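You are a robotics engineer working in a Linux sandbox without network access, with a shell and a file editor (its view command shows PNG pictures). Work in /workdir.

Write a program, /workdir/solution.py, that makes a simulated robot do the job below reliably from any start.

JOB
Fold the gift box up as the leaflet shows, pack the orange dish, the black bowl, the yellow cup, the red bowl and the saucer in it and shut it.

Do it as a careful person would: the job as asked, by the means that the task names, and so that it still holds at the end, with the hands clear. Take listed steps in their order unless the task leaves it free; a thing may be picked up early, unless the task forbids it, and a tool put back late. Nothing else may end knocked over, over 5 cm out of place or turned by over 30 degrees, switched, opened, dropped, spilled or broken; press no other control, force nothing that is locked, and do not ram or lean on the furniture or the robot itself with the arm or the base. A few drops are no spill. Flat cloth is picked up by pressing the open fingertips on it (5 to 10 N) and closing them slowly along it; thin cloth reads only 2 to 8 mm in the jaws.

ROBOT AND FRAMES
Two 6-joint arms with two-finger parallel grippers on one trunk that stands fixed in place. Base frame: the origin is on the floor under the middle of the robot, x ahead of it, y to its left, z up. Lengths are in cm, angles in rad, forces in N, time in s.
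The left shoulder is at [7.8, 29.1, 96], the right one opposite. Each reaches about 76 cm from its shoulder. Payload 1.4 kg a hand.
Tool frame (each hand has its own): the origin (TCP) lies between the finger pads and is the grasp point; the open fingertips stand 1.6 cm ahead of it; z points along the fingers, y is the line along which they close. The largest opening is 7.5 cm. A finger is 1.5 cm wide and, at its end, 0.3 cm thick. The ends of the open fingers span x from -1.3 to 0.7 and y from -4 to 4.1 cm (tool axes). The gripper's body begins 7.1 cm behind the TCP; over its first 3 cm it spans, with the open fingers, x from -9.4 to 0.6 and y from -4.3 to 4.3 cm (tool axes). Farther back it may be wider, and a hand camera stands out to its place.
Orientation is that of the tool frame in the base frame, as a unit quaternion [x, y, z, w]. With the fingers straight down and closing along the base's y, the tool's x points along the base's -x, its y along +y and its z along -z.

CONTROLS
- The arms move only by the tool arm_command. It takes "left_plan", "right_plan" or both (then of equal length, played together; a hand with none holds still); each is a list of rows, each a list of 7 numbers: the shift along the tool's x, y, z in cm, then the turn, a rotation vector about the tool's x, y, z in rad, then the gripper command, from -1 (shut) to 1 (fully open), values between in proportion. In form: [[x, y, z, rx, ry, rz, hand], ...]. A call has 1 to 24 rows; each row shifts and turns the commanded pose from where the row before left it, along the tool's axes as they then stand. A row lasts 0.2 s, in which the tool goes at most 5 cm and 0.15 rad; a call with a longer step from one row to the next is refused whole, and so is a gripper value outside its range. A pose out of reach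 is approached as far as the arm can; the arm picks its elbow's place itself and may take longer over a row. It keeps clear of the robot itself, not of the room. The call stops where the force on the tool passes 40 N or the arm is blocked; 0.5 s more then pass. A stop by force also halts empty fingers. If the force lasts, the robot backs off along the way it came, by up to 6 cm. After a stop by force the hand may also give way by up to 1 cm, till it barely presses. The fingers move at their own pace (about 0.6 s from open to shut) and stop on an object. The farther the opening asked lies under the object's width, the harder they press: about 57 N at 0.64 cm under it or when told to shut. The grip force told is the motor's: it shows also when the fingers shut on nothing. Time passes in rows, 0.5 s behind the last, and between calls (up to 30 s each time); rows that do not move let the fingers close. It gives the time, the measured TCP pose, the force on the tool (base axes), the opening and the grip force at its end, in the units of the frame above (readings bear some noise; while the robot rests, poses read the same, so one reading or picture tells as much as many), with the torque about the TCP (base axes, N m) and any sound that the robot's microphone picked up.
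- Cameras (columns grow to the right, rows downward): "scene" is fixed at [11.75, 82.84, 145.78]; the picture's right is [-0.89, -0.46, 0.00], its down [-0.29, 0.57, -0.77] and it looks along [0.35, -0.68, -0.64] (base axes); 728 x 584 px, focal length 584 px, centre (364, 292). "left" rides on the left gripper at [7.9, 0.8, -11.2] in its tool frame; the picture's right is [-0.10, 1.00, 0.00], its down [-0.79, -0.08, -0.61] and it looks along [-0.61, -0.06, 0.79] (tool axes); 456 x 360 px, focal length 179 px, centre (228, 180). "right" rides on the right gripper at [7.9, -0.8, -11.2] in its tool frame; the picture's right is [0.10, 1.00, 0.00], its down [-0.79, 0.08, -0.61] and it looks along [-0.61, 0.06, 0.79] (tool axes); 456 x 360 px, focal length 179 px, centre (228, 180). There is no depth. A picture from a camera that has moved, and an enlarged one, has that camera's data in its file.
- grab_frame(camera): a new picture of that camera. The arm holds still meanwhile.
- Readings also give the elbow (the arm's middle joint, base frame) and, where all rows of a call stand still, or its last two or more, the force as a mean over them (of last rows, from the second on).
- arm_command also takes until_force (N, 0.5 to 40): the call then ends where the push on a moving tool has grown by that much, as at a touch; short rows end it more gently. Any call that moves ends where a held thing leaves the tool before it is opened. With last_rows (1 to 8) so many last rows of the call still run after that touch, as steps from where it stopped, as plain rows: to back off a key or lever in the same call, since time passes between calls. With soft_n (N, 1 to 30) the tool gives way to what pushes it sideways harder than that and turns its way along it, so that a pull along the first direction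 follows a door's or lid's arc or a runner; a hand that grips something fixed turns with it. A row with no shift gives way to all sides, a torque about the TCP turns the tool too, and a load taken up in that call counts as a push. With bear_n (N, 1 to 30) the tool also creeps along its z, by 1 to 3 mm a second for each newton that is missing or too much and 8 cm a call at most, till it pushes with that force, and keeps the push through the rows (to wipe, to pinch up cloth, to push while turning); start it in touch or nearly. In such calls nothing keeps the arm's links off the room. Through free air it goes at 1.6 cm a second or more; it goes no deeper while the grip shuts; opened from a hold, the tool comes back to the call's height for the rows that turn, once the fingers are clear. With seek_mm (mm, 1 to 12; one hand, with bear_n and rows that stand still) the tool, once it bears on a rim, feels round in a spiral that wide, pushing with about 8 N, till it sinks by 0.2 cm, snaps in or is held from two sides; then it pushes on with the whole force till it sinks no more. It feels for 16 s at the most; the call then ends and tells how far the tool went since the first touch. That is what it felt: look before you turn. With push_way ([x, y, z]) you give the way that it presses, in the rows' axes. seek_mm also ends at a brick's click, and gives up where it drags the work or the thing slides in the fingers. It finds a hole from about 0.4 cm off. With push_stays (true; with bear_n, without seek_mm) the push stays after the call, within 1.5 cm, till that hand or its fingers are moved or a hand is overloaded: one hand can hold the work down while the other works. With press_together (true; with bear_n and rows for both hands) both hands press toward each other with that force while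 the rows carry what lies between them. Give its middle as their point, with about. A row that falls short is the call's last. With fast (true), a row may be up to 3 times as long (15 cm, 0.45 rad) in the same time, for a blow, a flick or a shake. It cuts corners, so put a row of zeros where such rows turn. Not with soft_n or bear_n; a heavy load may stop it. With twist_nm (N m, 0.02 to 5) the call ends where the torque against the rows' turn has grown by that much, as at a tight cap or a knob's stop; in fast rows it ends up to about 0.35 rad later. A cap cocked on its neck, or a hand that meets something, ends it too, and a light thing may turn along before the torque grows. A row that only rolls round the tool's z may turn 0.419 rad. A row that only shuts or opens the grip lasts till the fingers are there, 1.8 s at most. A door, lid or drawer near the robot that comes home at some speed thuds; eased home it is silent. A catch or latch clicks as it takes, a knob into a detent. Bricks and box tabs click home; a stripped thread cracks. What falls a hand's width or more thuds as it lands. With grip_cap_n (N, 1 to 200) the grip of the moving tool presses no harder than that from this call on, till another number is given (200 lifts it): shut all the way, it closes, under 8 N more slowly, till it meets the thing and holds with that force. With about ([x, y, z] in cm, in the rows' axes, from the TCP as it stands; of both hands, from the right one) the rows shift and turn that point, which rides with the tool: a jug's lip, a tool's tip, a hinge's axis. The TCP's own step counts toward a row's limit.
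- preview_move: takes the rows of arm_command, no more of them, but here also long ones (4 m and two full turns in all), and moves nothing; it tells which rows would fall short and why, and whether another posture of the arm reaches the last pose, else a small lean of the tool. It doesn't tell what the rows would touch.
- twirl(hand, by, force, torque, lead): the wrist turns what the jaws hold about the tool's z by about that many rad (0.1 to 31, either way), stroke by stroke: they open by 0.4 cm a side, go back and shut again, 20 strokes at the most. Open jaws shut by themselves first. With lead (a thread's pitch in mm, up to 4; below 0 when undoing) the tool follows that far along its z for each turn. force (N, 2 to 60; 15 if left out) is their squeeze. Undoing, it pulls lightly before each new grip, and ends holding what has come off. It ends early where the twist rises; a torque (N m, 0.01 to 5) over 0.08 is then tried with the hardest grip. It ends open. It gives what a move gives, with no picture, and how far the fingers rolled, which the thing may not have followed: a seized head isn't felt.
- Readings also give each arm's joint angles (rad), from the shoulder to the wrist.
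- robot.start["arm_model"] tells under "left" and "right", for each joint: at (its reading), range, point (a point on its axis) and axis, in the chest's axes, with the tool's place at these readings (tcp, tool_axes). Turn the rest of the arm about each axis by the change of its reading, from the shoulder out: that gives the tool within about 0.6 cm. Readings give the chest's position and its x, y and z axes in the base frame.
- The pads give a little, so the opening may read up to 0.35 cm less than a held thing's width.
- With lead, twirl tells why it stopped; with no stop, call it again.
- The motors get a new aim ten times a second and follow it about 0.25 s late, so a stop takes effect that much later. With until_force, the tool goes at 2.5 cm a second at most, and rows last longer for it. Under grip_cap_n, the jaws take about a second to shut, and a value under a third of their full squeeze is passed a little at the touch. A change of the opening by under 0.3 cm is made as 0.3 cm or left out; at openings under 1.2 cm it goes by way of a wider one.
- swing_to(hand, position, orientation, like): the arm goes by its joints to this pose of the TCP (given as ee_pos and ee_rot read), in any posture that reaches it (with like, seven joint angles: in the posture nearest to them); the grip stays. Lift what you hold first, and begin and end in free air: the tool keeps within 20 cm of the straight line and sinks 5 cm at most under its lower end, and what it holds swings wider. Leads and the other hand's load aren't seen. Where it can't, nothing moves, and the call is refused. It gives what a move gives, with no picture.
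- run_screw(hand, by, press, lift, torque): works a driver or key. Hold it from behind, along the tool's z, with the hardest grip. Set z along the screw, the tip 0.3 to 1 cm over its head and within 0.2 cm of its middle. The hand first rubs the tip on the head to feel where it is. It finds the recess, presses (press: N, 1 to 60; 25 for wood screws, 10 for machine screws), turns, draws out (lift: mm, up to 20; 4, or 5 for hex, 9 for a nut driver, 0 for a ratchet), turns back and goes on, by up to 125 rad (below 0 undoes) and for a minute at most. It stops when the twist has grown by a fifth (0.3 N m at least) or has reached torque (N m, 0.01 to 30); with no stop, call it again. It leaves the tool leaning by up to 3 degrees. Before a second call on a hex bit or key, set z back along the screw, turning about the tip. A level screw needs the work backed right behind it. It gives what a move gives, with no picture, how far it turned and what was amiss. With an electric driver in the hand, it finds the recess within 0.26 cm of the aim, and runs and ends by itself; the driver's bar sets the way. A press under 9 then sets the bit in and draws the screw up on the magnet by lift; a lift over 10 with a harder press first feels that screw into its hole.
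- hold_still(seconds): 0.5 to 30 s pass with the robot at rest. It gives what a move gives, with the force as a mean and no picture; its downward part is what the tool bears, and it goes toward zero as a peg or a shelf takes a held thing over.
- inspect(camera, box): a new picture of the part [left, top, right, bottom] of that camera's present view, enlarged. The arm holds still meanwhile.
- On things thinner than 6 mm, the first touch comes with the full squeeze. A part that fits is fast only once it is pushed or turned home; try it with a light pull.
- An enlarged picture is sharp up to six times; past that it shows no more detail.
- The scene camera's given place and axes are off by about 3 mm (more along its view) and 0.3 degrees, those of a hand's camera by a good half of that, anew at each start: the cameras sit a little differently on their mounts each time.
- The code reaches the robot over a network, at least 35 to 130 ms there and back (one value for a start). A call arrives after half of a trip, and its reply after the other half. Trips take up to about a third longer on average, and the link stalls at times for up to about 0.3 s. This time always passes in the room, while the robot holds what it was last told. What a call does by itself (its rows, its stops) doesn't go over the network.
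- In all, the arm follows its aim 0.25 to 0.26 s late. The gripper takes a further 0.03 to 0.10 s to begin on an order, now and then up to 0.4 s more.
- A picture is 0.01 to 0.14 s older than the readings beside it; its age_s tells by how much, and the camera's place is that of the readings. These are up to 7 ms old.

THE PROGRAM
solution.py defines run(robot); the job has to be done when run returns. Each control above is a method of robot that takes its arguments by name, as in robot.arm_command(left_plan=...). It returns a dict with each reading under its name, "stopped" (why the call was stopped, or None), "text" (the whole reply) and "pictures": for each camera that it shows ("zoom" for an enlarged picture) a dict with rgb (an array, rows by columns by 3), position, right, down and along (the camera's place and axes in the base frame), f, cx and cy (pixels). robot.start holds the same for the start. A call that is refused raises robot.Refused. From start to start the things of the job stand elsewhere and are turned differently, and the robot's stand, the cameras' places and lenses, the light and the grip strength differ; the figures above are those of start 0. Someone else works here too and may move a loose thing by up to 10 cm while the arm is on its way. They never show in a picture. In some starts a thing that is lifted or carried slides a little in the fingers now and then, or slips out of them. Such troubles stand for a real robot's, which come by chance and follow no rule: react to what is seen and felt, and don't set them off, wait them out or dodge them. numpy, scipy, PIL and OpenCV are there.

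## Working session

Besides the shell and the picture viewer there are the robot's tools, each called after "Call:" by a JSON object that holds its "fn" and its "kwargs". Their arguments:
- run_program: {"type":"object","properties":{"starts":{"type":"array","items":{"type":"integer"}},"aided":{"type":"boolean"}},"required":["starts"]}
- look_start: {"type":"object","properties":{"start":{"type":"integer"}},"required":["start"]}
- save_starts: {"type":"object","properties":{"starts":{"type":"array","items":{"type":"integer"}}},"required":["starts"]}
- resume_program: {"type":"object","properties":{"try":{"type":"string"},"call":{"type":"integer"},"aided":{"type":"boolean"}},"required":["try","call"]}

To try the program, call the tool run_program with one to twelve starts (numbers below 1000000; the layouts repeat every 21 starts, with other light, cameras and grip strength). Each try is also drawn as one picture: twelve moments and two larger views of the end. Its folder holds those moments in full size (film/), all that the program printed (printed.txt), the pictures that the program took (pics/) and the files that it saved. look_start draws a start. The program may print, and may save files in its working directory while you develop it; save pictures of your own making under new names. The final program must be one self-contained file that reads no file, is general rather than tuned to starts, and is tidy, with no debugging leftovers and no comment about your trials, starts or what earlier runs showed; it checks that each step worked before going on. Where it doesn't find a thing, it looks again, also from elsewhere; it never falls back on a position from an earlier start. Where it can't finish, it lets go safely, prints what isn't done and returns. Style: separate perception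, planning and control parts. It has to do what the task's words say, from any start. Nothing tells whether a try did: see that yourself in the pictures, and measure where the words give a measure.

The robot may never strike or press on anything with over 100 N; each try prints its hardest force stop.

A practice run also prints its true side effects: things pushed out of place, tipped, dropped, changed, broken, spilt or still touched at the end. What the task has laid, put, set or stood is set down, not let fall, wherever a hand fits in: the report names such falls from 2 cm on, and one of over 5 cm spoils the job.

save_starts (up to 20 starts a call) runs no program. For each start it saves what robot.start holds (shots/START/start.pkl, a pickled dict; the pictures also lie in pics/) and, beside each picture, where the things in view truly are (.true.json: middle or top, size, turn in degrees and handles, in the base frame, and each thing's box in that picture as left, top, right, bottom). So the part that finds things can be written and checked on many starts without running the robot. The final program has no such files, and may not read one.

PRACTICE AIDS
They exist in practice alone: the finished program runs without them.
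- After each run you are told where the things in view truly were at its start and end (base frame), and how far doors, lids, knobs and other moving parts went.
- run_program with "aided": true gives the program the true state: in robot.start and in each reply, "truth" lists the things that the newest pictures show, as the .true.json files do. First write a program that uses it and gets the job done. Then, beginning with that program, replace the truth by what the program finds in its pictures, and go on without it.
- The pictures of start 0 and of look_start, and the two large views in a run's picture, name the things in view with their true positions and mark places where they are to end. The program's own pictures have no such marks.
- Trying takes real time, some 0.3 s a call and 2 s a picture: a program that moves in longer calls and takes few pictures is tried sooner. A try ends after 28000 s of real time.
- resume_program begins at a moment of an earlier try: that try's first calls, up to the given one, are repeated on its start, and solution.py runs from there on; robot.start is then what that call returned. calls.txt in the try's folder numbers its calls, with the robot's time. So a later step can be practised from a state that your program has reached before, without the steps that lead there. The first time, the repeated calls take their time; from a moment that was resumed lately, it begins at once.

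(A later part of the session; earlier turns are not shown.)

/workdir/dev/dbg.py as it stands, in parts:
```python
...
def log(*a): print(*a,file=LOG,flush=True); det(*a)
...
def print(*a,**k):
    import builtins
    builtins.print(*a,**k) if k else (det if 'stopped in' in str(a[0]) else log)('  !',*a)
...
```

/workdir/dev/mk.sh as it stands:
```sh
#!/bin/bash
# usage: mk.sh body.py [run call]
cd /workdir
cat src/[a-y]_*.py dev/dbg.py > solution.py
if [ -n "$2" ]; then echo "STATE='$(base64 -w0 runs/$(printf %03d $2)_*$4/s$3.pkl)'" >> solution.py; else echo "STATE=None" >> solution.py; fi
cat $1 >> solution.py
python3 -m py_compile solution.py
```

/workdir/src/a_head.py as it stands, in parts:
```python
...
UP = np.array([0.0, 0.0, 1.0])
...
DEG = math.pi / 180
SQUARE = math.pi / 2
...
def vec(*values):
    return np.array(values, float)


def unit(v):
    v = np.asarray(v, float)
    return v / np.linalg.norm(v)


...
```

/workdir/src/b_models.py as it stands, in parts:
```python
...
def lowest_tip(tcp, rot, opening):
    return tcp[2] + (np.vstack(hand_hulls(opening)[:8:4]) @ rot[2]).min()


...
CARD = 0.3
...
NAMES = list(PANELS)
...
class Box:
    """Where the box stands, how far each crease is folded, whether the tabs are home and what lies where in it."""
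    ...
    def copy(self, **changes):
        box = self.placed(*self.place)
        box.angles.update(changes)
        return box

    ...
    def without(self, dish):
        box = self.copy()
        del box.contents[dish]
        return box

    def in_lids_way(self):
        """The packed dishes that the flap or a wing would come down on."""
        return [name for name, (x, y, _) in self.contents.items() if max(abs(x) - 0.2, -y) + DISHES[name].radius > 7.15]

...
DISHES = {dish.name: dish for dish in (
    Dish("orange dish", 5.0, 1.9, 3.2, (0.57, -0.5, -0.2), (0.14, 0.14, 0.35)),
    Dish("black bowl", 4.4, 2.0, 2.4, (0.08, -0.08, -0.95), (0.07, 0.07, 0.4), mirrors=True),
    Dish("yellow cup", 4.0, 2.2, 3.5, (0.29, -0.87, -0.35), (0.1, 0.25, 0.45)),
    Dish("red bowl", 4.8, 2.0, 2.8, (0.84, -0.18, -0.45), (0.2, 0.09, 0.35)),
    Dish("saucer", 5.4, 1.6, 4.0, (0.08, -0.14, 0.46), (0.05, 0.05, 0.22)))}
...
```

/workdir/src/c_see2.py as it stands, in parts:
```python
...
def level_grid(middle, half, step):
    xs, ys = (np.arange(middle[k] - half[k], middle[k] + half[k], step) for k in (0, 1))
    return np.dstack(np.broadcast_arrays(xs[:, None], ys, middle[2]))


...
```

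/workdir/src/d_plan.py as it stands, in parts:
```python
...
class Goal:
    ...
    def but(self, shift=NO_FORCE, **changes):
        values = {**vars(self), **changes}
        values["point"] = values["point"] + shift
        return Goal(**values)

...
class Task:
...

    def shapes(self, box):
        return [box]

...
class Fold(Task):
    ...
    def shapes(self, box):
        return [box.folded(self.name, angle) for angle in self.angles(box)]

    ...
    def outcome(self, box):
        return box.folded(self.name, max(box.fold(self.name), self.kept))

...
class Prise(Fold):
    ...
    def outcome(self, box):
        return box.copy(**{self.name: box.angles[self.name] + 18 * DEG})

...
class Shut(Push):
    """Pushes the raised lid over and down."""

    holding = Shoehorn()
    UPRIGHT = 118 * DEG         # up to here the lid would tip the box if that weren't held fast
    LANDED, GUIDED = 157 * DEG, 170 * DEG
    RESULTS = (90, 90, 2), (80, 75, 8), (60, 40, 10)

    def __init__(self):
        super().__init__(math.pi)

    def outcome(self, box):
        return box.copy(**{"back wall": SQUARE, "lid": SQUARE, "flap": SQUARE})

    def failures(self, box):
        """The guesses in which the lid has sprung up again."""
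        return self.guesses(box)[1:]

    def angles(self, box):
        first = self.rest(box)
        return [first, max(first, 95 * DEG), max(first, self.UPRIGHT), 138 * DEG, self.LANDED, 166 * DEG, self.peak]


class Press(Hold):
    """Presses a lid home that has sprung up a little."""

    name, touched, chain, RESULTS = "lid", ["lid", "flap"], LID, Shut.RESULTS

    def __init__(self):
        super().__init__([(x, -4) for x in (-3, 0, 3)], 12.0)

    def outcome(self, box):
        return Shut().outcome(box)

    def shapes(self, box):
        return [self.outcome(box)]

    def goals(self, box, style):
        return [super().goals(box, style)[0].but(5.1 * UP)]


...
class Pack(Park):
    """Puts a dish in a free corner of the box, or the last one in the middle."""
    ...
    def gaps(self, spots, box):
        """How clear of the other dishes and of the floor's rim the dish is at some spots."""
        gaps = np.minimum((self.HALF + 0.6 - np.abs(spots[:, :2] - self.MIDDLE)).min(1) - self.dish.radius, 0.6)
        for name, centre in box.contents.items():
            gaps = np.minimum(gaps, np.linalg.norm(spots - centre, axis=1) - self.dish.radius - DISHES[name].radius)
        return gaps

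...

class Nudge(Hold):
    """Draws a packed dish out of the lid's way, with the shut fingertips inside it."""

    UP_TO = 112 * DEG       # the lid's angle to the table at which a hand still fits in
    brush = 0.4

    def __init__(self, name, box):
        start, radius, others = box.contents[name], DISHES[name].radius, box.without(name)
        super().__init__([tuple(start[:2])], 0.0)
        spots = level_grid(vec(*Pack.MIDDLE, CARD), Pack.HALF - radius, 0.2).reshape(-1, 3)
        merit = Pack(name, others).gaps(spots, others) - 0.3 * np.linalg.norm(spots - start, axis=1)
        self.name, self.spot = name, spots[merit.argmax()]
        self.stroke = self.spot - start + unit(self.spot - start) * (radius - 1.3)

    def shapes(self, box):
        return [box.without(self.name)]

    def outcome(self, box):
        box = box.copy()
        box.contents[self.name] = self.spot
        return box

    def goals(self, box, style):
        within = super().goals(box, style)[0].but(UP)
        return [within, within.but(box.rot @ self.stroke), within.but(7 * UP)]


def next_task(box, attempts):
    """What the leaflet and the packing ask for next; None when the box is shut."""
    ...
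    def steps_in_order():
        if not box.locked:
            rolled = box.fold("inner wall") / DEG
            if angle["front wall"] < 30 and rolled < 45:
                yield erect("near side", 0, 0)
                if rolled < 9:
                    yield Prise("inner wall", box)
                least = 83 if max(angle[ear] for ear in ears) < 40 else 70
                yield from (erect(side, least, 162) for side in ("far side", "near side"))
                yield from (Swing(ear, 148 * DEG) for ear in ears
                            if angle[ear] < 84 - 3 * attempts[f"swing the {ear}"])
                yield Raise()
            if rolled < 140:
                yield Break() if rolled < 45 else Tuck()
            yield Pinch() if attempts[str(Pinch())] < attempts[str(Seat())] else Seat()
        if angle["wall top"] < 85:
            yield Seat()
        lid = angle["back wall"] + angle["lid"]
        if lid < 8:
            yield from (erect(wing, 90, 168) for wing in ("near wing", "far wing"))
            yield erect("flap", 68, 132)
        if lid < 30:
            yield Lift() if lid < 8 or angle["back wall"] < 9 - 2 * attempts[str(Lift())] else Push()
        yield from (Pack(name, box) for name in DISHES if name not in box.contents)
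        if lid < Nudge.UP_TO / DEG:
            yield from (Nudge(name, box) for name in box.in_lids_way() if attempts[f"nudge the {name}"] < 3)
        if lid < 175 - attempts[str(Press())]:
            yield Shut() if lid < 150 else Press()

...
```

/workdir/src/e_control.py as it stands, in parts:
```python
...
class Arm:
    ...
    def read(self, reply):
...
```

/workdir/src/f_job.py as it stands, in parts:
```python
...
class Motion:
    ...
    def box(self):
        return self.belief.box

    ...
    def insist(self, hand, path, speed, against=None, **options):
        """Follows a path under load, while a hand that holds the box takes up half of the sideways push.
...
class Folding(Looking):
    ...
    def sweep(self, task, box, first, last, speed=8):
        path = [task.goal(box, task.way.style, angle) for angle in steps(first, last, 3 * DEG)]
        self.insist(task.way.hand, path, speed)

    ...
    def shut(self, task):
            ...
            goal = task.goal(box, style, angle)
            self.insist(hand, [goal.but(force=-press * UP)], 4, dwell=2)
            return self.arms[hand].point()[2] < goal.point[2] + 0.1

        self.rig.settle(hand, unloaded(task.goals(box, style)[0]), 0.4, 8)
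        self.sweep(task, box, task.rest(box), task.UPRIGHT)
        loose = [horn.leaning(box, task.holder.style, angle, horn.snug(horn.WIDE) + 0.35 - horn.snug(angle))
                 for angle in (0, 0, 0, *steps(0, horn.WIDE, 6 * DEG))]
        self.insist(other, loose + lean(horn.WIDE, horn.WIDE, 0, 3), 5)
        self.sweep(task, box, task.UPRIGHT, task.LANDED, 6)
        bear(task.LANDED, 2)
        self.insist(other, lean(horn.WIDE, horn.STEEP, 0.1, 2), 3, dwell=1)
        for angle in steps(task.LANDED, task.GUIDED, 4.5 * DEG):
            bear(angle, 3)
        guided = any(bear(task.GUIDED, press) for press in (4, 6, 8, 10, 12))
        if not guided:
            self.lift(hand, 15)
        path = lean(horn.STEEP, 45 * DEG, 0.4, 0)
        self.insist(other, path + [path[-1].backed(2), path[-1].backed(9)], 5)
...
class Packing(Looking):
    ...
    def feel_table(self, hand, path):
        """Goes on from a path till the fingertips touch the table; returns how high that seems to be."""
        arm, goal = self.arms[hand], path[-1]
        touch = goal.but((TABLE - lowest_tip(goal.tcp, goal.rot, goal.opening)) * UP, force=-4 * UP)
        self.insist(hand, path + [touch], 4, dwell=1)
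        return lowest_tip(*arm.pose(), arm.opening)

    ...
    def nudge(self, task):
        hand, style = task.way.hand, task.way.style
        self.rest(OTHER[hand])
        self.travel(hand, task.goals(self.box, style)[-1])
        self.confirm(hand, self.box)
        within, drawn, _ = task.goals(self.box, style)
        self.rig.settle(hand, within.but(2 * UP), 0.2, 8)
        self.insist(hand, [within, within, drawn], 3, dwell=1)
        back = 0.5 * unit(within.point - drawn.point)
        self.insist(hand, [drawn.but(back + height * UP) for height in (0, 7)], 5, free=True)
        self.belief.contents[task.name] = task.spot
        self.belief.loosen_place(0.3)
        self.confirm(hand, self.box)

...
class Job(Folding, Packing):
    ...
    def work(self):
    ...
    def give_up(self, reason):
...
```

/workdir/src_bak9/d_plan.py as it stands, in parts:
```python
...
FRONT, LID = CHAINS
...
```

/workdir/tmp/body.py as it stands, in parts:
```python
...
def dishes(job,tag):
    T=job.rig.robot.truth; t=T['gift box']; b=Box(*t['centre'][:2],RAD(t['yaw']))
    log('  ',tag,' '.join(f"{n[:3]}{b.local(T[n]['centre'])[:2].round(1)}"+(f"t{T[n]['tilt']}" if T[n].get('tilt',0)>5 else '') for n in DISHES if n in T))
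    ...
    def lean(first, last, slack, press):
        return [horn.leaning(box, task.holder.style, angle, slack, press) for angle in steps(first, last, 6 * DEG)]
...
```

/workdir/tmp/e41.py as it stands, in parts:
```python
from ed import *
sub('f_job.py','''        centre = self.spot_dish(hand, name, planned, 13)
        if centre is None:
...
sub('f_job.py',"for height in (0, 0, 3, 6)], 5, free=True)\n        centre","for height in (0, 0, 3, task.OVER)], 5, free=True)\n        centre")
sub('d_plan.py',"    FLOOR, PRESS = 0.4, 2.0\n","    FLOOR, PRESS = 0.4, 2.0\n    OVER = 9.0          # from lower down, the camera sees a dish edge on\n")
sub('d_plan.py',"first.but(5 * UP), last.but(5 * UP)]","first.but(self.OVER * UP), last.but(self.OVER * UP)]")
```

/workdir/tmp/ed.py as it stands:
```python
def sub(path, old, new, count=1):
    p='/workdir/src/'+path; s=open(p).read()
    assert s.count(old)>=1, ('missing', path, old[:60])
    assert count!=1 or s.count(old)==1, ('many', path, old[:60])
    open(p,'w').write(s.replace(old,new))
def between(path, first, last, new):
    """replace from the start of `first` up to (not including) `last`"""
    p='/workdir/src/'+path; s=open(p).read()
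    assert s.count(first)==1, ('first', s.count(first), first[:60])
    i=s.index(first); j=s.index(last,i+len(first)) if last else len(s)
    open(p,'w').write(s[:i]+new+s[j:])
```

```bash
cd /workdir; cat runs/097*/log.txt; cat src/[a-y]_*.py > solution.py
```

```text
begin 42,-1,18(e0.6) bw 41/41 lid 11/11 flap 75/74 nw 99/100 Fw 97/99
    ora[-4.8 -1.9] bla[ 4.2 -5.6] yel[-3.1 -5.8] red[ 7.  -5.4]t85 sau[ 0.4 -2.7]
left (-3, -1, np.float64(0.0), np.float64(-0.7853981633974483)) ((0, -8.33), array([0., 0., 0.]), 3.141592653589793)
  upright: tilt 0 [42.5, -2.0, 74.2] 19.0 [25.9] holder dz 0.3
  opened: tilt 0 [42.8, -2.5, 74.2] 19.0 [23.7] holder dz -0.0
  half: tilt 0 [42.8, -2.5, 74.2] 19.0 [23.7] holder dz 0.1
  loose: tilt 0 [42.8, -2.5, 74.2] 19.0 [23.8] holder dz -0.2
  pressed: tilt 25 [42.9, -2.1, 77.7] 20.0 [83.1, 16.7] holder dz -0.9
  back: tilt 10 [42.7, -1.7, 75.7] 23.0 [18.2] holder dz 0.1
  held: tilt 1 [43.3, -1.8, 74.2] 20.0 [25.1] holder dz 0.2
  loose: tilt 0 [43.5, -2.1, 74.2] 21.0 [23.8] holder dz 0.0
  145: tilt 0 [43.4, -2.0, 74.1] 21.0 [51.1] holder dz 0.0
  pressed: tilt 0 [43.4, -2.0, 74.2] 21.0 [51.2] holder dz 0.2
  landed: tilt 0 [43.4, -2.0, 74.1] 21.0 [90.5, 65.2] holder dz 0.2
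end 55 t1632 wall 162
```

```bash
cd /workdir/tmp && cat > e96.py <<'E'
from ed import *
sub('d_plan.py','''    UPRIGHT = 118 * DEG         # up to here the lid would tip the box if that weren't held fast
''','''    UPRIGHT = 118 * DEG         # up to here the lid would tip the box if that weren't held fast
    OVER = 145 * DEG            # from here on it holds the box down, so the leaning hand may bear on the wall
''')
sub('f_job.py','''        self.insist(other, loose + lean(horn.WIDE, horn.WIDE, 0, 3), 5)
        self.sweep(task, box, task.UPRIGHT, task.LANDED, 6)
''','''        self.insist(other, loose, 5)
        self.sweep(task, box, task.UPRIGHT, task.OVER, 6)
        self.insist(other, lean(horn.WIDE, horn.WIDE, 0, 3), 5)
        self.sweep(task, box, task.OVER, task.LANDED, 6)
''')
sub('d_plan.py','''    name, touched, chain, RESULTS = "lid", ["lid", "flap"], LID, Shut.RESULTS
''','''    name, touched, chain, RESULTS = "lid", ["lid", "flap"], LID, Shut.RESULTS
    tries = 4
''')
sub('d_plan.py','''        if lid < 175 - attempts[str(Press())]:
''','''        if lid < 176:
''')
between('d_plan.py','class Nudge(Hold):','    def shapes(self, box):\n        return [box.without','''class Nudge(Hold):
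    """Draws a packed dish out of the lid's way, toward free room, with the shut fingertips inside it."""

    UP_TO = 112 * DEG       # the lid's angle to the table at which a hand still fits in
    CLEAR = 0.5             # of the fingertips from the dish's floor, as bearing on it would drag the box along
    brush, tries = 0.4, 4

    def __init__(self, name, box):
        start, radius, others = box.contents[name], DISHES[name].radius, box.without(name)
        super().__init__([tuple(start[:2])], 0.0)
        spots = level_grid(vec(*Pack.MIDDLE, CARD), Pack.HALF - radius - (0.6, 1.0), 0.2).reshape(-1, 3)
        packing = Pack(name, others)
        merits = np.mean([packing.gaps(start + part * (spots - start), others) for part in (0.4, 0.7, 1, 1)], 0)
        merits -= 0.05 * np.linalg.norm(spots - start, axis=1)
        self.name, self.spot, self.merit = name, spots[merits.argmax()], merits.max()
        self.stroke = self.spot - start + unit(self.spot - start) * (radius - 1.3)

''')
sub('d_plan.py','''            yield from (Nudge(name, box) for name in box.in_lids_way() if attempts[f"nudge the {name}"] < 3)
''','''            nudges = [Nudge(name, box) for name in box.in_lids_way() if attempts[f"nudge the {name}"] < Nudge.tries]
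            yield max(nudges, key=lambda nudge: nudge.merit, default=None)
''')
sub('f_job.py','''        self.insist(hand, [within, within, drawn], 3, dwell=1)
''','''        rise = self.feel_table(hand, [within]) + task.CLEAR - lowest_tip(within.tcp, within.rot, 0.0)
        within, drawn = within.but(rise * UP), drawn.but(rise * UP)
        self.insist(hand, [within, within, drawn], 3, dwell=1)
''')
E
python3 e96.py; cd ..; cat > tmp/t2.py <<'E'
def main(job):
    orig=Job.step
    def step(self):
        if self.rig.robot.n>200: raise SystemError
        r=orig(self); dishes(self,''); return r
    Job.step=step
    try: job.work(); log('SHUT')
    except Failed as e: job.give_up(e)
E
cat tmp/setup123.py tmp/t2.py > tmp/body.py; dev/mk.sh tmp/body.py; python3 - <<'E'
import sys,importlib.util,glob
src=''.join(open(p).read() for p in sorted(glob.glob('/workdir/src/[a-y]_*.py')))
exec(src)
from collections import Counter
b=Box(0,0,0,dict.fromkeys(NAMES[1:],SQUARE),True,{'orange dish':vec(-4.8,-1.9,CARD),'black bowl':vec(2.2,-5.6,CARD),'yellow cup':vec(-3.1,-5.8,CARD),'red bowl':vec(5.5,-5.4,CARD),'saucer':vec(.4,-2.7,CARD)}).copy(**{'back wall':.7,'lid':.2})
while t:=next_task(b,Counter()):
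    print(t, getattr(t,'spot',None), getattr(t,'merit',None)); b=t.outcome(b)
E
```

```text
nudge the red bowl [3.1 3.9 0.3] -0.3843304251003684
nudge the yellow cup [-1.9  4.3  0.3] -0.8969089818590157
nudge the black bowl [3.3 0.1 0.3] -1.8957403619492783
shut the lid None None
```

Call:
{"fn": "resume_program", "kwargs": {"try": "095_start123", "call": 663, "aided": true}}

```text
start 123: the program ran to its end; ended at 1819 s after 115 calls; force stops 0; side effects: none; picture: runs/098_start123/film.png
truly, at the start (base frame, cm): gift box middle [51.8, 2.6, 74.1], turned 25.0 degrees; orange dish middle [36.8, -24.2, 74.9], turned -56.0 degrees; gift box inside top [51.7, 2.7, 74.3], turned 25.0 degrees; black bowl middle [47.6, -36.3, 75.0], turned -155.0 degrees; yellow cup middle [69.4, -21.4, 75.1], turned 77.0 degrees; red bowl middle [44.4, 44.8, 75.0], turned -105.0 degrees; saucer middle [52.5, 40.9, 74.8], turned -20.0 degrees; gift box lid flap middle [38.1, 31.7, 74.1], turned to 0.0 degrees (shut 90.0, open 0.0); gift box lid middle [42.5, 22.4, 74.1], turned to 0.0 degrees (shut 90.0, open 0.0); gift box right lid wing middle [51.1, 26.8, 74.1], turned to 0.0 degrees (shut 90.0, open 0.0); gift box left lid wing middle [33.6, 18.6, 74.1], turned to 0.0 degrees (shut 90.0, open 0.0)
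truly, at the end (base frame, cm): gift box middle [43.7, -4.6, 74.1], turned 11.0 degrees; orange dish middle [38.3, -0.7, 75.2], turned -125.0 degrees; gift box inside top [43.7, -4.4, 74.3], turned 11.0 degrees; red bowl middle [45.4, -9.0, 75.3], turned 73.0 degrees; saucer middle [41.7, -4.5, 75.1], turned -85.0 degrees; gift box wall top middle [45.4, -12.8, 79.3], turned to 88.0 degrees (shut 90.0, open 0.0); gift box front wall middle [45.4, -13.1, 76.7], turned to 89.4 degrees (shut 90.0, open 0.0); gift box inner wall middle [45.3, -12.4, 76.8], turned to 91.1 degrees (shut 90.0, open 0.0); gift box lid flap middle [45.2, -12.0, 77.1], turned to 87.2 degrees (shut 90.0, open 0.0)
truly, parts that move: gift box lid flap turns from 90 (shut) to 0 (open) degrees: 0 at the start, 0 to 106.5 on the way, 87.2 at the end; gift box lid turns from 90 (shut) to 0 (open) degrees: 0 at the start, 0 to 92.5 on the way, 92.5 at the end; gift box right lid wing turns from 90 (shut) to 0 (open) degrees: 0 at the start, 0 to 98.7 on the way, 98.4 at the end; gift box left lid wing turns from 90 (shut) to 0 (open) degrees: 0 at the start, 0 to 100.1 on the way, 97.4 at the end; gift box wall top turns from 90 (shut) to 0 (open) degrees: 89.6 at the start, 87.8 to 90 on the way, 88 at the end; gift box front wall turns from 90 (shut) to 0 (open) degrees: 89.4 at the start, 89.4 to 89.7 on the way, 89.4 at the end; gift box inner wall turns from 90 (shut) to 0 (open) degrees: 89.5 at the start, 89.5 to 91.9 on the way, 91.1 at the end; gift box left front ear turns from 90 (shut) to 0 (open) degrees: 89.6 at the start, 89.6 to 89.6 on the way, 89.6 at the end
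```

```bash
cd /workdir; cat runs/098*/log.txt; cat src/[a-y]_*.py > solution.py
```

```text
begin 42,-2,22(e0.5) bw 41/41 lid 11/11 flap 75/74 nw 99/100 Fw 97/99
    ora[-5. -2.] bla[ 4.  -5.7] yel[-3.2 -5.9] red[ 6.9 -5.5]t85 sau[ 0.3 -2.8]
22 Slide box r(3.1) 18s 44,-4,10(e0.2)  want [44. -4. 10.] yaw/11.0 
    ora[-4.9 -1.8] bla[ 4.  -5.6] yel[-3.2 -5.8] red[ 6.9 -5.5]t85 sau[ 0.3 -2.7]
30 Nudge od r(3.1) 15s 44,-4,11(e0.3)   at [-2.91  2.38  0.3 ] want [-3.2  2.8] true [-2.9  2.1  1.2] tilt 0 
    ora[-2.6  2.3] bla[ 4.  -5.6] yel[-3.2 -5.8] red[ 6.9 -5.5]t85 sau[ 0.3 -2.6]
  ! nudge the red bowl: the yellow cup has got into the lid's way
37 Nudge rb r(5.2) 12s 44,-4,11(e0.4)   at [ 5.1  -5.26  0.3 ] want [2.9 3.9] true [ 6.7 -5.8  2.5] tilt 85 nofit[39]
    ora[-2.6  2.3] bla[ 4.  -5.6] yel[-3.2 -5.8] red[ 6.9 -5.5]t85 sau[ 0.3 -2.6]
41 Nudge rb r(5.2) 16s 44,-4,10(e0.3)   at [3.1 3.9 0.3] want [3.1 3.9] true [ 6.7 -5.6  2.5] tilt 84 
    ora[-3.1  2.7] bla[2.8 2. ] yel[-3.2 -5.8] red[ 6.8 -5.4]t84 sau[-0.7 -1.7]
48 Nudge yc r(5.2) 15s 44,-4,10(e0.3)   at [-5.18 -3.32  0.3 ] want [-3.7 -3.5] true [-4.8 -3.6  1.4] tilt 0 
    ora[-3.1  2.7] bla[2.8 2. ] yel[-4.8 -3.2] red[ 6.8 -5.4]t84 sau[-0.5 -1.5]
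  ! shut the lid: the red bowl has got into the lid's way
57 Shut lid l(0.0,-1.0,0.0,-0.8) 16s 44,-4,10(e0.3) bw 42/41 lid 10  
    ora[-3.1  2.7] bla[2.8 2. ] yel[-4.8 -3.2] red[ 6.8 -5.4]t84 sau[-0.5 -1.5]
  ! nudge the red bowl: the yellow cup has got into the lid's way
61 Nudge rb r(5.2) 10s 44,-4,10(e0.4)   at [ 6.68 -5.18  0.3 ] want [ 3.1 -3.1] true [ 6.7 -5.7  2.5] tilt 84 
    ora[-3.1  2.7] bla[2.8 2. ] yel[-4.8 -3.2] red[ 6.8 -5.4]t84 sau[-0.5 -1.5]
  ! slide the box: the red bowl has got into the lid's way
64 Slide box r(3.1) 9s 44,-4,10(e0.3)  want [44. -8.  0.] yaw/11.0 
    ora[-3.1  2.7] bla[2.8 2. ] yel[-4.8 -3.2] red[ 6.8 -5.4]t84 sau[-0.5 -1.5]
  ! nudge the red bowl: the yellow cup has got into the lid's way
67 Nudge rb r(5.2) 23s 44,-4,11(e0.2)   at [ 0.81 -5.23  0.3 ] want [ 3.1 -3.1] true [ 0.8 -5.3  1.3] tilt 0 nofit[69]
    ora[-4.8  4.7] bla[2.8 2. ] yel[-5.7 -3.2] red[ 0.8 -5.2] sau[-2.5  0.2]
78 Nudge yc r(3.1) 15s 44,-4,11(e0.3)   at [-3.46 -3.6   0.3 ] want [-3.7 -3.5] true [-3.6 -4.   1.4] tilt 0 
    ora[-4.8  4.8] bla[2.8 2. ] yel[-3.5 -3.7] red[ 0.8 -5.2] sau[-1.9  0.6]
85 Shut lid l(-3.0,-1.0,0.0,-0.8) 62s 44,-4,12(e0.3) bw 90 lid 89/92 flap 75/87  
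    ora[-4.6  4.9] bla[2.7 2. ] yel[-3.4 -3.8] red[ 0.8 -4.6] sau[-1.9  0.5]
    ora[-4.6  4.9] bla[2.7 2. ] yel[-3.4 -3.8] red[ 0.8 -4.6] sau[-1.9  0.5]
SHUT
end 114 t1819 wall 416
```

```bash
cd /workdir && sed -i 's/brush, tries = 0.4, 4/brush, tries = 0.4, 6/' src/d_plan.py && cat src/[a-y]_*.py > solution.py && awk 'length>120' solution.py; python3 tmp/unused.py | grep -v local; python3 -m py_compile solution.py; diff runs/095_start122/solution.py solution.py; cp -r src src_bak15
```

```text
def run 3651
def __str__ 1328
attrs never loaded set()
120 0
1917a1918
>     OVER = 145 * DEG            # from here on it holds the box down, so the leaning hand may bear on the wall
1939a1941
>     tries = 4
2075c2077
<     """Draws a packed dish out of the lid's way, with the shut fingertips inside it."""
---
>     """Draws a packed dish out of the lid's way, toward free room, with the shut fingertips inside it."""
2078c2080,2081
<     brush = 0.4
---
>     CLEAR = 0.5             # of the fingertips from the dish's floor, as bearing on it would drag the box along
>     brush, tries = 0.4, 6
2083,2085c2086,2090
<         spots = level_grid(vec(*Pack.MIDDLE, CARD), Pack.HALF - radius, 0.2).reshape(-1, 3)
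<         merit = Pack(name, others).gaps(spots, others) - 0.3 * np.linalg.norm(spots - start, axis=1)
<         self.name, self.spot = name, spots[merit.argmax()]
---
>         spots = level_grid(vec(*Pack.MIDDLE, CARD), Pack.HALF - radius - (0.6, 1.0), 0.2).reshape(-1, 3)
>         packing = Pack(name, others)
>         merits = np.mean([packing.gaps(start + part * (spots - start), others) for part in (0.4, 0.7, 1, 1)], 0)
>         merits -= 0.05 * np.linalg.norm(spots - start, axis=1)
>         self.name, self.spot, self.merit = name, spots[merits.argmax()], merits.max()
2140,2141c2145,2147
<             yield from (Nudge(name, box) for name in box.in_lids_way() if attempts[f"nudge the {name}"] < 3)
<         if lid < 175 - attempts[str(Press())]:
---
>             nudges = [Nudge(name, box) for name in box.in_lids_way() if attempts[f"nudge the {name}"] < Nudge.tries]
>             yield max(nudges, key=lambda nudge: nudge.merit, default=None)
>         if lid < 176:
3363,3364c3369,3372
<         self.insist(other, loose + lean(horn.WIDE, horn.WIDE, 0, 3), 5)
<         self.sweep(task, box, task.UPRIGHT, task.LANDED, 6)
---
>         self.insist(other, loose, 5)
>         self.sweep(task, box, task.UPRIGHT, task.OVER, 6)
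>         self.insist(other, lean(horn.WIDE, horn.WIDE, 0, 3), 5)
>         self.sweep(task, box, task.OVER, task.LANDED, 6)
3534a3543,3544
>         rise = self.feel_table(hand, [within]) + task.CLEAR - lowest_tip(within.tcp, within.rot, 0.0)
>         within, drawn = within.but(rise * UP), drawn.but(rise * UP)
```

Call:
{"fn": "run_program", "kwargs": {"starts": [127,128,130,131,135,140,142,144,150,153,158,159]}}

```text
start 127: the program ran to its end; ended at 1671 s after 708 calls; force stops 1, the hardest at 40 N; side effects: none; picture: runs/099_start127/film.png
truly, at the start (base frame, cm): gift box middle [46.9, 8.1, 74.1], turned -1.0 degrees; orange dish middle [35.5, -24.7, 74.9], turned -146.0 degrees; gift box inside top [46.9, 8.3, 74.3], turned -1.0 degrees; black bowl middle [45.4, -35.2, 75.0], turned -136.0 degrees; yellow cup middle [57.2, -21.9, 75.1], turned -5.0 degrees; red bowl middle [43.4, 53.2, 75.0], turned -4.0 degrees; saucer middle [29.4, 41.1, 74.8], turned 9.0 degrees; gift box left back ear middle [36.4, 19.6, 74.1], turned to 0.0 degrees (shut 90.0, open 0.0); gift box left front ear middle [35.9, -2.9, 74.1], turned to -0.0 degrees (shut 90.0, open 0.0); gift box left lid wing middle [37.7, 30.6, 74.1], turned to 0.0 degrees (shut 90.0, open 0.0); gift box left side middle [36.2, 8.4, 74.1], turned to -0.0 degrees (shut 90.0, open 0.0); gift box back wall middle [47.1, 19.4, 74.1], turned to -0.0 degrees (shut 90.0, open 0.0); gift box inner wall middle [46.5, -8.8, 74.1], turned to -0.0 degrees (shut 90.0, open 0.0); gift box wall top middle [46.6, -6.0, 74.1], turned to -0.0 degrees (shut 90.0, open 0.0); gift box front wall middle [46.6, -3.1, 74.1], turned to -0.0 degrees (shut 90.0, open 0.0); gift box lid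 middle [47.4, 30.1, 74.1], turned to 0.0 degrees (shut 90.0, open 0.0)
truly, at the end (base frame, cm): gift box middle [37.7, -0.5, 74.1], turned -9.0 degrees; gift box inside top [37.8, -0.3, 74.3], turned -9.0 degrees; black bowl middle [41.2, -5.3, 75.3], turned -2.0 degrees; yellow cup middle [33.7, -3.5, 75.4], turned 134.0 degrees; saucer middle [38.0, -0.5, 75.1], turned -141.0 degrees; gift box wall top middle [36.4, -8.7, 79.3], turned to 83.6 degrees (shut 90.0, open 0.0); gift box left back ear middle [33.8, 8.6, 76.7], turned to 89.4 degrees (shut 90.0, open 0.0); gift box front wall middle [36.4, -9.1, 76.7], turned to 89.5 degrees (shut 90.0, open 0.0); gift box left front ear middle [31.3, -7.9, 76.7], turned to 89.6 degrees (shut 90.0, open 0.0); gift box inner wall middle [36.5, -8.4, 76.8], turned to 95.5 degrees (shut 90.0, open 0.0); gift box lid flap middle [36.6, -7.9, 77.3], turned to 87.7 degrees (shut 90.0, open 0.0); gift box back wall middle [39.1, 8.2, 76.7], turned to 87.5 degrees (shut 90.0, open 0.0)
truly, parts that move: gift box left back ear turns from 90 (shut) to 0 (open) degrees: 0 at the start, -7.7 to 146.3 on the way, 89.4 at the end; gift box left front ear turns from 90 (shut) to 0 (open) degrees: -0 at the start, -7.7 to 147.6 on the way, 89.6 at the end; gift box left lid wing turns from 90 (shut) to 0 (open) degrees: 0 at the start, 0 to 164.9 on the way, 97.9 at the end; gift box left side turns from 90 (shut) to 0 (open) degrees: -0 at the start, -0 to 138.3 on the way, 89.6 at the end; gift box back wall turns from 90 (shut) to 0 (open) degrees: -0 at the start, -1.8 to 87.5 on the way, 87.5 at the end; gift box inner wall turns from 90 (shut) to 0 (open) degrees: -0 at the start, -0 to 107.9 on the way, 95.5 at the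 end; gift box wall top turns from 90 (shut) to 0 (open) degrees: -0 at the start, -0.7 to 95.1 on the way, 83.6 at the end; gift box front wall turns from 90 (shut) to 0 (open) degrees: -0 at the start, -0.3 to 90.5 on the way, 89.5 at the end
bend the near wing: stopped in row 2 (left hand): the force on the tool passed its limit at 40 N (the readings are from after the stop); the commanded pose is now the measured one
The box is folded, packed and shut.

start 128: the program ran to its end; ended at 1500 s after 654 calls; force stops 1, the hardest at 40 N; side effects: none; picture: runs/099_start128/film.png
truly, at the start (base frame, cm): gift box middle [39.8, -2.5, 74.1], turned -11.0 degrees; orange dish middle [46.9, -36.1, 74.9], turned -170.0 degrees; gift box inside top [39.8, -2.3, 74.3], turned -11.0 degrees; black bowl middle [63.8, -36.8, 75.0], turned 124.0 degrees; yellow cup middle [27.1, -25.5, 75.1], turned 179.0 degrees; red bowl middle [28.5, 29.6, 75.0], turned -149.0 degrees; saucer middle [35.8, 41.3, 74.8], turned -178.0 degrees; gift box left back ear middle [31.4, 10.6, 74.1], turned to 0.0 degrees (shut 90.0, open 0.0); gift box left lid wing middle [34.6, 21.2, 74.1], turned to 0.0 degrees (shut 90.0, open 0.0); gift box back wall middle [42.0, 8.6, 74.1], turned to -0.0 degrees (shut 90.0, open 0.0); gift box left side middle [29.3, -0.4, 74.1], turned to -0.0 degrees (shut 90.0, open 0.0); gift box lid middle [44.0, 19.1, 74.1], turned to 0.0 degrees (shut 90.0, open 0.0); gift box right back ear middle [52.4, 6.5, 74.1], turned to 0.0 degrees (shut 90.0, open 0.0); gift box lid flap middle [45.9, 29.1, 74.1], turned to 0.0 degrees (shut 90.0, open 0.0); gift box left front ear middle [27.2, -11.5, 74.1], turned to -0.0 degrees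 (shut 90.0, open 0.0); gift box right lid wing middle [53.6, 17.6, 74.1], turned to 0.0 degrees (shut 90.0, open 0.0)
truly, at the end (base frame, cm): gift box middle [35.0, -4.4, 74.1], turned 0.0 degrees; orange dish middle [38.4, -8.5, 75.2], turned -72.0 degrees; gift box inside top [35.0, -4.2, 74.3], turned 0.0 degrees; black bowl middle [39.4, 1.2, 75.3], turned 177.0 degrees; yellow cup middle [30.9, -0.1, 75.4], turned 68.0 degrees; red bowl middle [30.6, -8.0, 75.3], turned -175.0 degrees; saucer middle [35.3, -3.9, 75.1], turned 53.0 degrees; gift box wall top middle [35.0, -12.8, 79.3], turned to 86.6 degrees (shut 90.0, open 0.0); gift box left front ear middle [29.7, -12.7, 76.7], turned to 89.6 degrees (shut 90.0, open 0.0); gift box front wall middle [35.0, -13.1, 76.7], turned to 89.4 degrees (shut 90.0, open 0.0); gift box inner wall middle [35.0, -12.4, 76.8], turned to 92.6 degrees (shut 90.0, open 0.0); gift box lid flap middle [35.0, -11.9, 77.4], turned to 87.8 degrees (shut 90.0, open 0.0)
truly, parts that move: gift box left back ear turns from 90 (shut) to 0 (open) degrees: 0 at the start, -15.8 to 147.6 on the way, 85.9 at the end; gift box left lid wing turns from 90 (shut) to 0 (open) degrees: 0 at the start, 0 to 166.2 on the way, 98 at the end; gift box back wall turns from 90 (shut) to 0 (open) degrees: -0 at the start, -4 to 90.6 on the way, 90.6 at the end; gift box left side turns from 90 (shut) to 0 (open) degrees: -0 at the start, -0 to 143.5 on the way, 89.6 at the end; gift box lid turns from 90 (shut) to 0 (open) degrees: 0 at the start, -0.9 to 91.8 on the way, 91.8 at the end; gift box right back ear turns from 90 (shut) to 0 (open) degrees: 0 at the start, -6.7 to 145.8 on the way, 85.3 at the end; gift box lid flap turns from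 90 (shut) to 0 (open) degrees: 0 at the start, 0 to 130.3 on the way, 87.8 at the end; gift box left front ear turns from 90 (shut) to 0 (open) degrees: -0 at the start, -15.3 to 146.7 on the way, 89.6 at the end
park the red bowl: the red bowl isn't where it was
tuck the inner wall: the saucer isn't where it was
prise the near wing: stopped in row 16 (left hand): the force on the tool passed its limit at 40 N (the readings are from after the stop); the commanded pose is now the measured one
pack the orange dish: the orange dish isn't where it was
pack the saucer: the saucer can't be seen from close by
pack the saucer: the saucer isn't where it was
The box is folded, packed and shut.

start 130: the program ran to its end; ended at 1535 s after 688 calls; force stops 1, the hardest at 40 N; side effects: none; picture: runs/099_start130/film.png
truly, at the start (base frame, cm): gift box middle [44.7, -2.4, 74.1], turned -14.0 degrees; orange dish middle [52.4, -34.6, 74.9], turned -89.0 degrees; gift box inside top [44.8, -2.3, 74.3], turned -14.0 degrees; black bowl middle [60.9, -31.2, 75.0], turned 56.0 degrees; yellow cup middle [39.5, -29.2, 75.1], turned -43.0 degrees; red bowl middle [43.8, 39.5, 75.0], turned -51.0 degrees; saucer middle [34.6, 34.2, 74.8], turned -95.0 degrees; gift box left back ear middle [37.0, 11.0, 74.1], turned to 0.0 degrees (shut 90.0, open 0.0); gift box left side middle [34.3, 0.2, 74.1], turned to -0.0 degrees (shut 90.0, open 0.0); gift box left lid wing middle [40.7, 21.5, 74.1], turned to 0.0 degrees (shut 90.0, open 0.0); gift box back wall middle [47.4, 8.5, 74.1], turned to -0.0 degrees (shut 90.0, open 0.0); gift box lid middle [50.0, 18.8, 74.1], turned to 0.0 degrees (shut 90.0, open 0.0); gift box left front ear middle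 [31.6, -10.8, 74.1], turned to -0.0 degrees (shut 90.0, open 0.0); gift box front wall middle [42.0, -13.3, 74.1], turned to -0.0 degrees (shut 90.0, open 0.0); gift box right back ear middle [57.8, 5.8, 74.1], turned to 0.0 degrees (shut 90.0, open 0.0); gift box right side middle [55.1, -5.0, 74.1], turned to -0.0 degrees (shut 90.0, open 0.0)
truly, at the end (base frame, cm): gift box middle [43.4, -3.7, 74.1], turned 1.0 degrees; orange dish middle [39.9, 0.9, 75.2], turned -179.0 degrees; gift box inside top [43.4, -3.5, 74.3], turned 1.0 degrees; black bowl middle [46.8, -7.4, 75.3], turned 130.0 degrees; yellow cup middle [39.6, -7.8, 75.4], turned 1.0 degrees; red bowl middle [47.2, 1.9, 75.3], turned 176.0 degrees; saucer middle [43.7, -2.8, 75.1], turned 176.0 degrees; gift box left front ear middle [38.3, -12.1, 76.7], turned to 89.6 degrees (shut 90.0, open 0.0); gift box wall top middle [43.5, -12.0, 79.3], turned to 89.2 degrees (shut 90.0, open 0.0); gift box front wall middle [43.5, -12.4, 76.7], turned to 89.4 degrees (shut 90.0, open 0.0); gift box inner wall middle [43.5, -11.6, 76.7], turned to 90.0 degrees (shut 90.0, open 0.0); gift box lid flap middle [43.5, -11.2, 77.1], turned to 87.1 degrees (shut 90.0, open 0.0)
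truly, parts that move: gift box left back ear turns from 90 (shut) to 0 (open) degrees: 0 at the start, -26.5 to 147.2 on the way, 89.4 at the end; gift box left side turns from 90 (shut) to 0 (open) degrees: -0 at the start, -0 to 147.5 on the way, 89.6 at the end; gift box left lid wing turns from 90 (shut) to 0 (open) degrees: 0 at the start, 0 to 165.9 on the way, 97.7 at the end; gift box back wall turns from 90 (shut) to 0 (open) degrees: -0 at the start, -0.4 to 87.1 on the way, 87.1 at the end; gift box lid turns from 90 (shut) to 0 (open) degrees: 0 at the start, -1.1 to 92.6 on the way, 92.6 at the end; gift box left front ear turns from 90 (shut) to 0 (open) degrees: -0 at the start, -26.2 to 147 on the way, 89.6 at the end; gift box front wall turns from 90 (shut) to 0 (open) degrees: -0 at the start, -0.2 to 90.5 on the way, 89.4 at the end; gift box right back ear turns from 90 (shut) to 0 (open) degrees: 0 at the start, -20.2 to 145.7 on the way, 85.3 at the end
bend the far side: stopped in row 2 (right hand): the force on the tool passed its limit at 40 N (the readings are from after the stop); the commanded pose is now the measured one
The box is folded, packed and shut.

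start 131: the program ran to its end; ended at 1533 s after 669 calls; force stops 2, the hardest at 40 N; side effects: none; picture: runs/099_start131/film.png
truly, at the start (base frame, cm): gift box middle [29.5, -4.0, 74.1], turned 22.0 degrees; orange dish middle [48.4, -44.5, 74.9], turned 110.0 degrees; gift box inside top [29.4, -3.9, 74.3], turned 22.0 degrees; black bowl middle [39.1, -26.2, 75.0], turned 80.0 degrees; yellow cup middle [58.6, -30.3, 75.1], turned 22.0 degrees; red bowl middle [28.2, 33.3, 75.0], turned 31.0 degrees; saucer middle [47.9, 40.2, 74.8], turned 143.0 degrees; gift box back wall middle [25.2, 6.4, 74.1], turned to -0.0 degrees (shut 90.0, open 0.0); gift box inner wall middle [35.9, -19.7, 74.1], turned to -0.0 degrees (shut 90.0, open 0.0); gift box right back ear middle [35.1, 10.4, 74.1], turned to 0.0 degrees (shut 90.0, open 0.0); gift box lid middle [21.2, 16.3, 74.1], turned to -0.0 degrees (shut 90.0, open 0.0); gift box wall top middle [34.9, -17.1, 74.1], turned to -0.0 degrees (shut 90.0, open 0.0); gift box front wall middle [33.8, -14.4, 74.1], turned to -0.0 degrees (shut 90.0, open 0.0); gift box right lid wing middle [30.0, 20.2, 74.1], turned to 0.0 degrees (shut 90.0, open 0.0); gift box left back ear middle [15.4, 2.2, 74.1], turned to 0.0 degrees (shut 90.0, open 0.0); gift box left front ear middle [23.9, -18.5, 74.1], turned to -0.0 degrees (shut 90.0, open 0.0)
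truly, at the end (base frame, cm): gift box middle [35.6, 11.3, 74.1], turned -7.0 degrees; orange dish middle [31.8, 8.5, 75.2], turned 154.0 degrees; gift box inside top [35.6, 11.5, 74.3], turned -7.0 degrees; black bowl middle [38.9, 7.2, 75.3], turned -150.0 degrees; yellow cup middle [32.7, 16.1, 75.4], turned 126.0 degrees; saucer middle [35.8, 12.3, 75.1], turned 23.0 degrees; gift box left back ear middle [31.3, 20.3, 76.7], turned to 89.6 degrees (shut 90.0, open 0.0); gift box back wall middle [36.6, 20.0, 76.7], turned to 87.7 degrees (shut 90.0, open 0.0); gift box left lid wing middle [28.1, 12.7, 76.9], turned to 94.2 degrees (shut 90.0, open 0.0); gift box lid middle [35.7, 12.0, 78.9], turned to 94.4 degrees (shut 90.0, open 0.0); gift box left side middle [27.5, 12.3, 76.7], turned to 89.6 degrees (shut 90.0, open 0.0); gift box right side middle [43.7, 10.4, 76.7], turned to 89.6 degrees (shut 90.0, open 0.0)
truly, parts that move: gift box back wall turns from 90 (shut) to 0 (open) degrees: -0 at the start, -9.2 to 87.7 on the way, 87.7 at the end; gift box inner wall turns from 90 (shut) to 0 (open) degrees: -0 at the start, -0 to 108.8 on the way, 93.8 at the end; gift box right back ear turns from 90 (shut) to 0 (open) degrees: 0 at the start, -12.2 to 146 on the way, 89.6 at the end; gift box lid turns from 90 (shut) to 0 (open) degrees: -0 at the start, -1 to 94.4 on the way, 94.4 at the end; gift box wall top turns from 90 (shut) to 0 (open) degrees: -0 at the start, -0 to 95.2 on the way, 85.3 at the end; gift box front wall turns from 90 (shut) to 0 (open) degrees: -0 at the start, -0.2 to 90.5 on the way, 89.5 at the end; gift box right lid wing turns from 90 (shut) to 0 (open) degrees: 0 at the start, 0 to 167.6 on the way, 99.1 at the end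; gift box left back ear turns from 90 (shut) to 0 (open) degrees: 0 at the start, -11.6 to 147.1 on the way, 89.6 at the end
bend the near wing: stopped in row 2 (left hand): the force on the tool passed its limit at 40 N (the readings are from after the stop); the commanded pose is now the measured one
bend the flap: stopped in row 7 (left hand): the force on the tool passed its limit at 40 N (the readings are from after the stop); the commanded pose is now the measured one
The box is folded, packed and shut.

start 135: the program ran to its end; ended at 1788 s after 787 calls; force stops 0; side effects: none; picture: runs/099_start135/film.png
truly, at the start (base frame, cm): gift box middle [43.9, -7.2, 74.1], turned 12.0 degrees; orange dish middle [53.6, -37.1, 74.9], turned -129.0 degrees; gift box inside top [43.9, -7.0, 74.3], turned 12.0 degrees; black bowl middle [34.3, -36.7, 75.0], turned 159.0 degrees; yellow cup middle [57.1, -29.7, 75.1], turned -83.0 degrees; red bowl middle [39.4, 33.4, 75.0], turned -132.0 degrees; saucer middle [40.1, 48.9, 74.8], turned -29.0 degrees; gift box left lid wing middle [29.7, 12.4, 74.1], turned to 0.0 degrees (shut 90.0, open 0.0); gift box left back ear middle [31.1, 1.4, 74.1], turned to 0.0 degrees (shut 90.0, open 0.0); gift box lid middle [39.2, 14.2, 74.1], turned to 0.0 degrees (shut 90.0, open 0.0); gift box back wall middle [41.5, 3.8, 74.1], turned to -0.0 degrees (shut 90.0, open 0.0); gift box lid flap middle [37.0, 24.2, 74.1], turned to 0.0 degrees (shut 90.0, open 0.0); gift box left side middle [33.5, -9.5, 74.1], turned to -0.0 degrees (shut 90.0, open 0.0); gift box right lid wing middle [48.6, 16.6, 74.1], turned to 0.0 degrees (shut 90.0, open 0.0); gift box right back ear middle [52.0, 6.0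, 74.1], turned to 0.0 degrees (shut 90.0, open 0.0); gift box left front ear middle [35.9, -20.5, 74.1], turned to -0.0 degrees (shut 90.0, open 0.0)
truly, at the end (base frame, cm): gift box middle [40.0, 0.8, 74.1], turned 1.0 degrees; orange dish middle [36.0, 5.0, 75.2], turned 124.0 degrees; gift box inside top [40.0, 1.0, 74.3], turned 1.0 degrees; yellow cup middle [36.1, -3.5, 75.4], turned -130.0 degrees; saucer middle [40.2, 1.5, 75.1], turned -119.0 degrees; gift box left back ear middle [34.5, 9.1, 76.7], turned to 89.4 degrees (shut 90.0, open 0.0); gift box back wall middle [39.8, 9.6, 76.7], turned to 87.6 degrees (shut 90.0, open 0.0); gift box wall top middle [40.1, -7.5, 79.3], turned to 83.8 degrees (shut 90.0, open 0.0); gift box left front ear middle [34.8, -7.6, 76.7], turned to 89.6 degrees (shut 90.0, open 0.0); gift box front wall middle [40.1, -7.9, 76.7], turned to 89.5 degrees (shut 90.0, open 0.0)
truly, parts that move: gift box left lid wing turns from 90 (shut) to 0 (open) degrees: 0 at the start, 0 to 160.1 on the way, 94.2 at the end; gift box left back ear turns from 90 (shut) to 0 (open) degrees: 0 at the start, -9.9 to 146.7 on the way, 89.4 at the end; gift box lid turns from 90 (shut) to 0 (open) degrees: 0 at the start, -1 to 92.8 on the way, 92.8 at the end; gift box back wall turns from 90 (shut) to 0 (open) degrees: -0 at the start, -3 to 89.7 on the way, 87.6 at the end; gift box lid flap turns from 90 (shut) to 0 (open) degrees: 0 at the start, 0 to 126.1 on the way, 86.9 at the end; gift box left side turns from 90 (shut) to 0 (open) degrees: -0 at the start, -0 to 140.9 on the way, 89.6 at the end; gift box right lid wing turns from 90 (shut) to 0 (open) degrees: 0 at the start, 0 to 163.9 on the way, 97.5 at the end; gift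 box right back ear turns from 90 (shut) to 0 (open) degrees: 0 at the start, -6.8 to 146.4 on the way, 84.7 at the end
The box is folded, packed and shut.

start 140: the program ran to its end; ended at 1348 s after 587 calls; force stops 1, the hardest at 40 N; side effects: none; picture: runs/099_start140/film.png
truly, at the start (base frame, cm): gift box middle [48.1, -16.6, 74.1], turned -16.0 degrees; orange dish middle [37.0, -42.9, 74.9], turned 39.0 degrees; gift box inside top [48.1, -16.4, 74.3], turned -16.0 degrees; black bowl middle [43.7, -51.9, 75.0], turned 136.0 degrees; yellow cup middle [45.1, -41.3, 75.1], turned -38.0 degrees; red bowl middle [59.2, 31.5, 75.0], turned -141.0 degrees; saucer middle [36.8, 18.1, 74.8], turned -75.0 degrees; gift box left front ear middle [34.7, -24.5, 74.1], turned to -0.0 degrees (shut 90.0, open 0.0); gift box left back ear middle [40.7, -2.9, 74.1], turned to 0.0 degrees (shut 90.0, open 0.0); gift box left side middle [37.7, -13.7, 74.1], turned to -0.0 degrees (shut 90.0, open 0.0); gift box wall top middle [44.3, -30.2, 74.1], turned to -0.0 degrees (shut 90.0, open 0.0); gift box inner wall middle [43.5, -32.9, 74.1], turned to -0.0 degrees (shut 90.0, open 0.0); gift box front wall middle [45.1, -27.4, 74.1], turned to -0.0 degrees (shut 90.0, open 0.0); gift box left lid wing middle [44.7, 7.5, 74.1], turned to 0.0 degrees (shut 90.0, open 0.0); gift box back wall middle [51.1, -5.7, 74.1], turned to -0.0 degrees (shut 90.0, open 0.0); gift box right front ear middle [55.4, -30.3, 74.1], turned to -0.0 degrees (shut 90.0, open 0.0)
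truly, at the end (base frame, cm): gift box middle [38.3, -1.6, 74.1], turned -6.0 degrees; orange dish middle [34.9, 3.5, 75.2], turned -6.0 degrees; gift box inside top [38.3, -1.4, 74.3], turned -6.0 degrees; black bowl middle [42.1, -5.8, 75.3], turned -87.0 degrees; yellow cup middle [34.5, -4.9, 75.4], turned 8.0 degrees; red bowl middle [42.5, 3.6, 75.3], turned -168.0 degrees; saucer middle [38.4, -0.9, 75.1], turned -85.0 degrees; gift box wall top middle [37.4, -9.9, 79.3], turned to 86.5 degrees (shut 90.0, open 0.0); gift box left front ear middle [32.2, -9.3, 76.7], turned to 89.6 degrees (shut 90.0, open 0.0); gift box front wall middle [37.3, -10.2, 76.7], turned to 89.4 degrees (shut 90.0, open 0.0); gift box inner wall middle [37.4, -9.5, 76.8], turned to 92.7 degrees (shut 90.0, open 0.0); gift box lid flap middle [37.5, -9.1, 77.3], turned to 87.7 degrees (shut 90.0, open 0.0); gift box left back ear middle [33.9, 7.3, 76.7], turned to 89.4 degrees (shut 90.0, open 0.0); gift box back wall middle [39.2, 7.1, 76.7], turned to 87.5 degrees (shut 90.0, open 0.0)
truly, parts that move: gift box left front ear turns from 90 (shut) to 0 (open) degrees: -0 at the start, -22.5 to 147.4 on the way, 89.6 at the end; gift box left back ear turns from 90 (shut) to 0 (open) degrees: 0 at the start, -22.8 to 147.2 on the way, 89.4 at the end; gift box left side turns from 90 (shut) to 0 (open) degrees: -0 at the start, -0 to 146.2 on the way, 89.6 at the end; gift box wall top turns from 90 (shut) to 0 (open) degrees: -0 at the start, -0.1 to 100.8 on the way, 86.5 at the end; gift box inner wall turns from 90 (shut) to 0 (open) degrees: -0 at the start, -0 to 108.1 on the way, 92.7 at the end; gift box front wall turns from 90 (shut) to 0 (open) degrees: -0 at the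 start, -0.2 to 90.5 on the way, 89.4 at the end; gift box left lid wing turns from 90 (shut) to 0 (open) degrees: 0 at the start, 0 to 163 on the way, 96 at the end; gift box back wall turns from 90 (shut) to 0 (open) degrees: -0 at the start, -6.8 to 89.9 on the way, 87.5 at the end
bend the near wing: stopped in row 2 (left hand): the force on the tool passed its limit at 40 N (the readings are from after the stop); the commanded pose is now the measured one
The box is folded, packed and shut.

start 142: the program ran to its end; ended at 1481 s after 668 calls; force stops 1, the hardest at 40 N; side effects: none; picture: runs/099_start142/film.png
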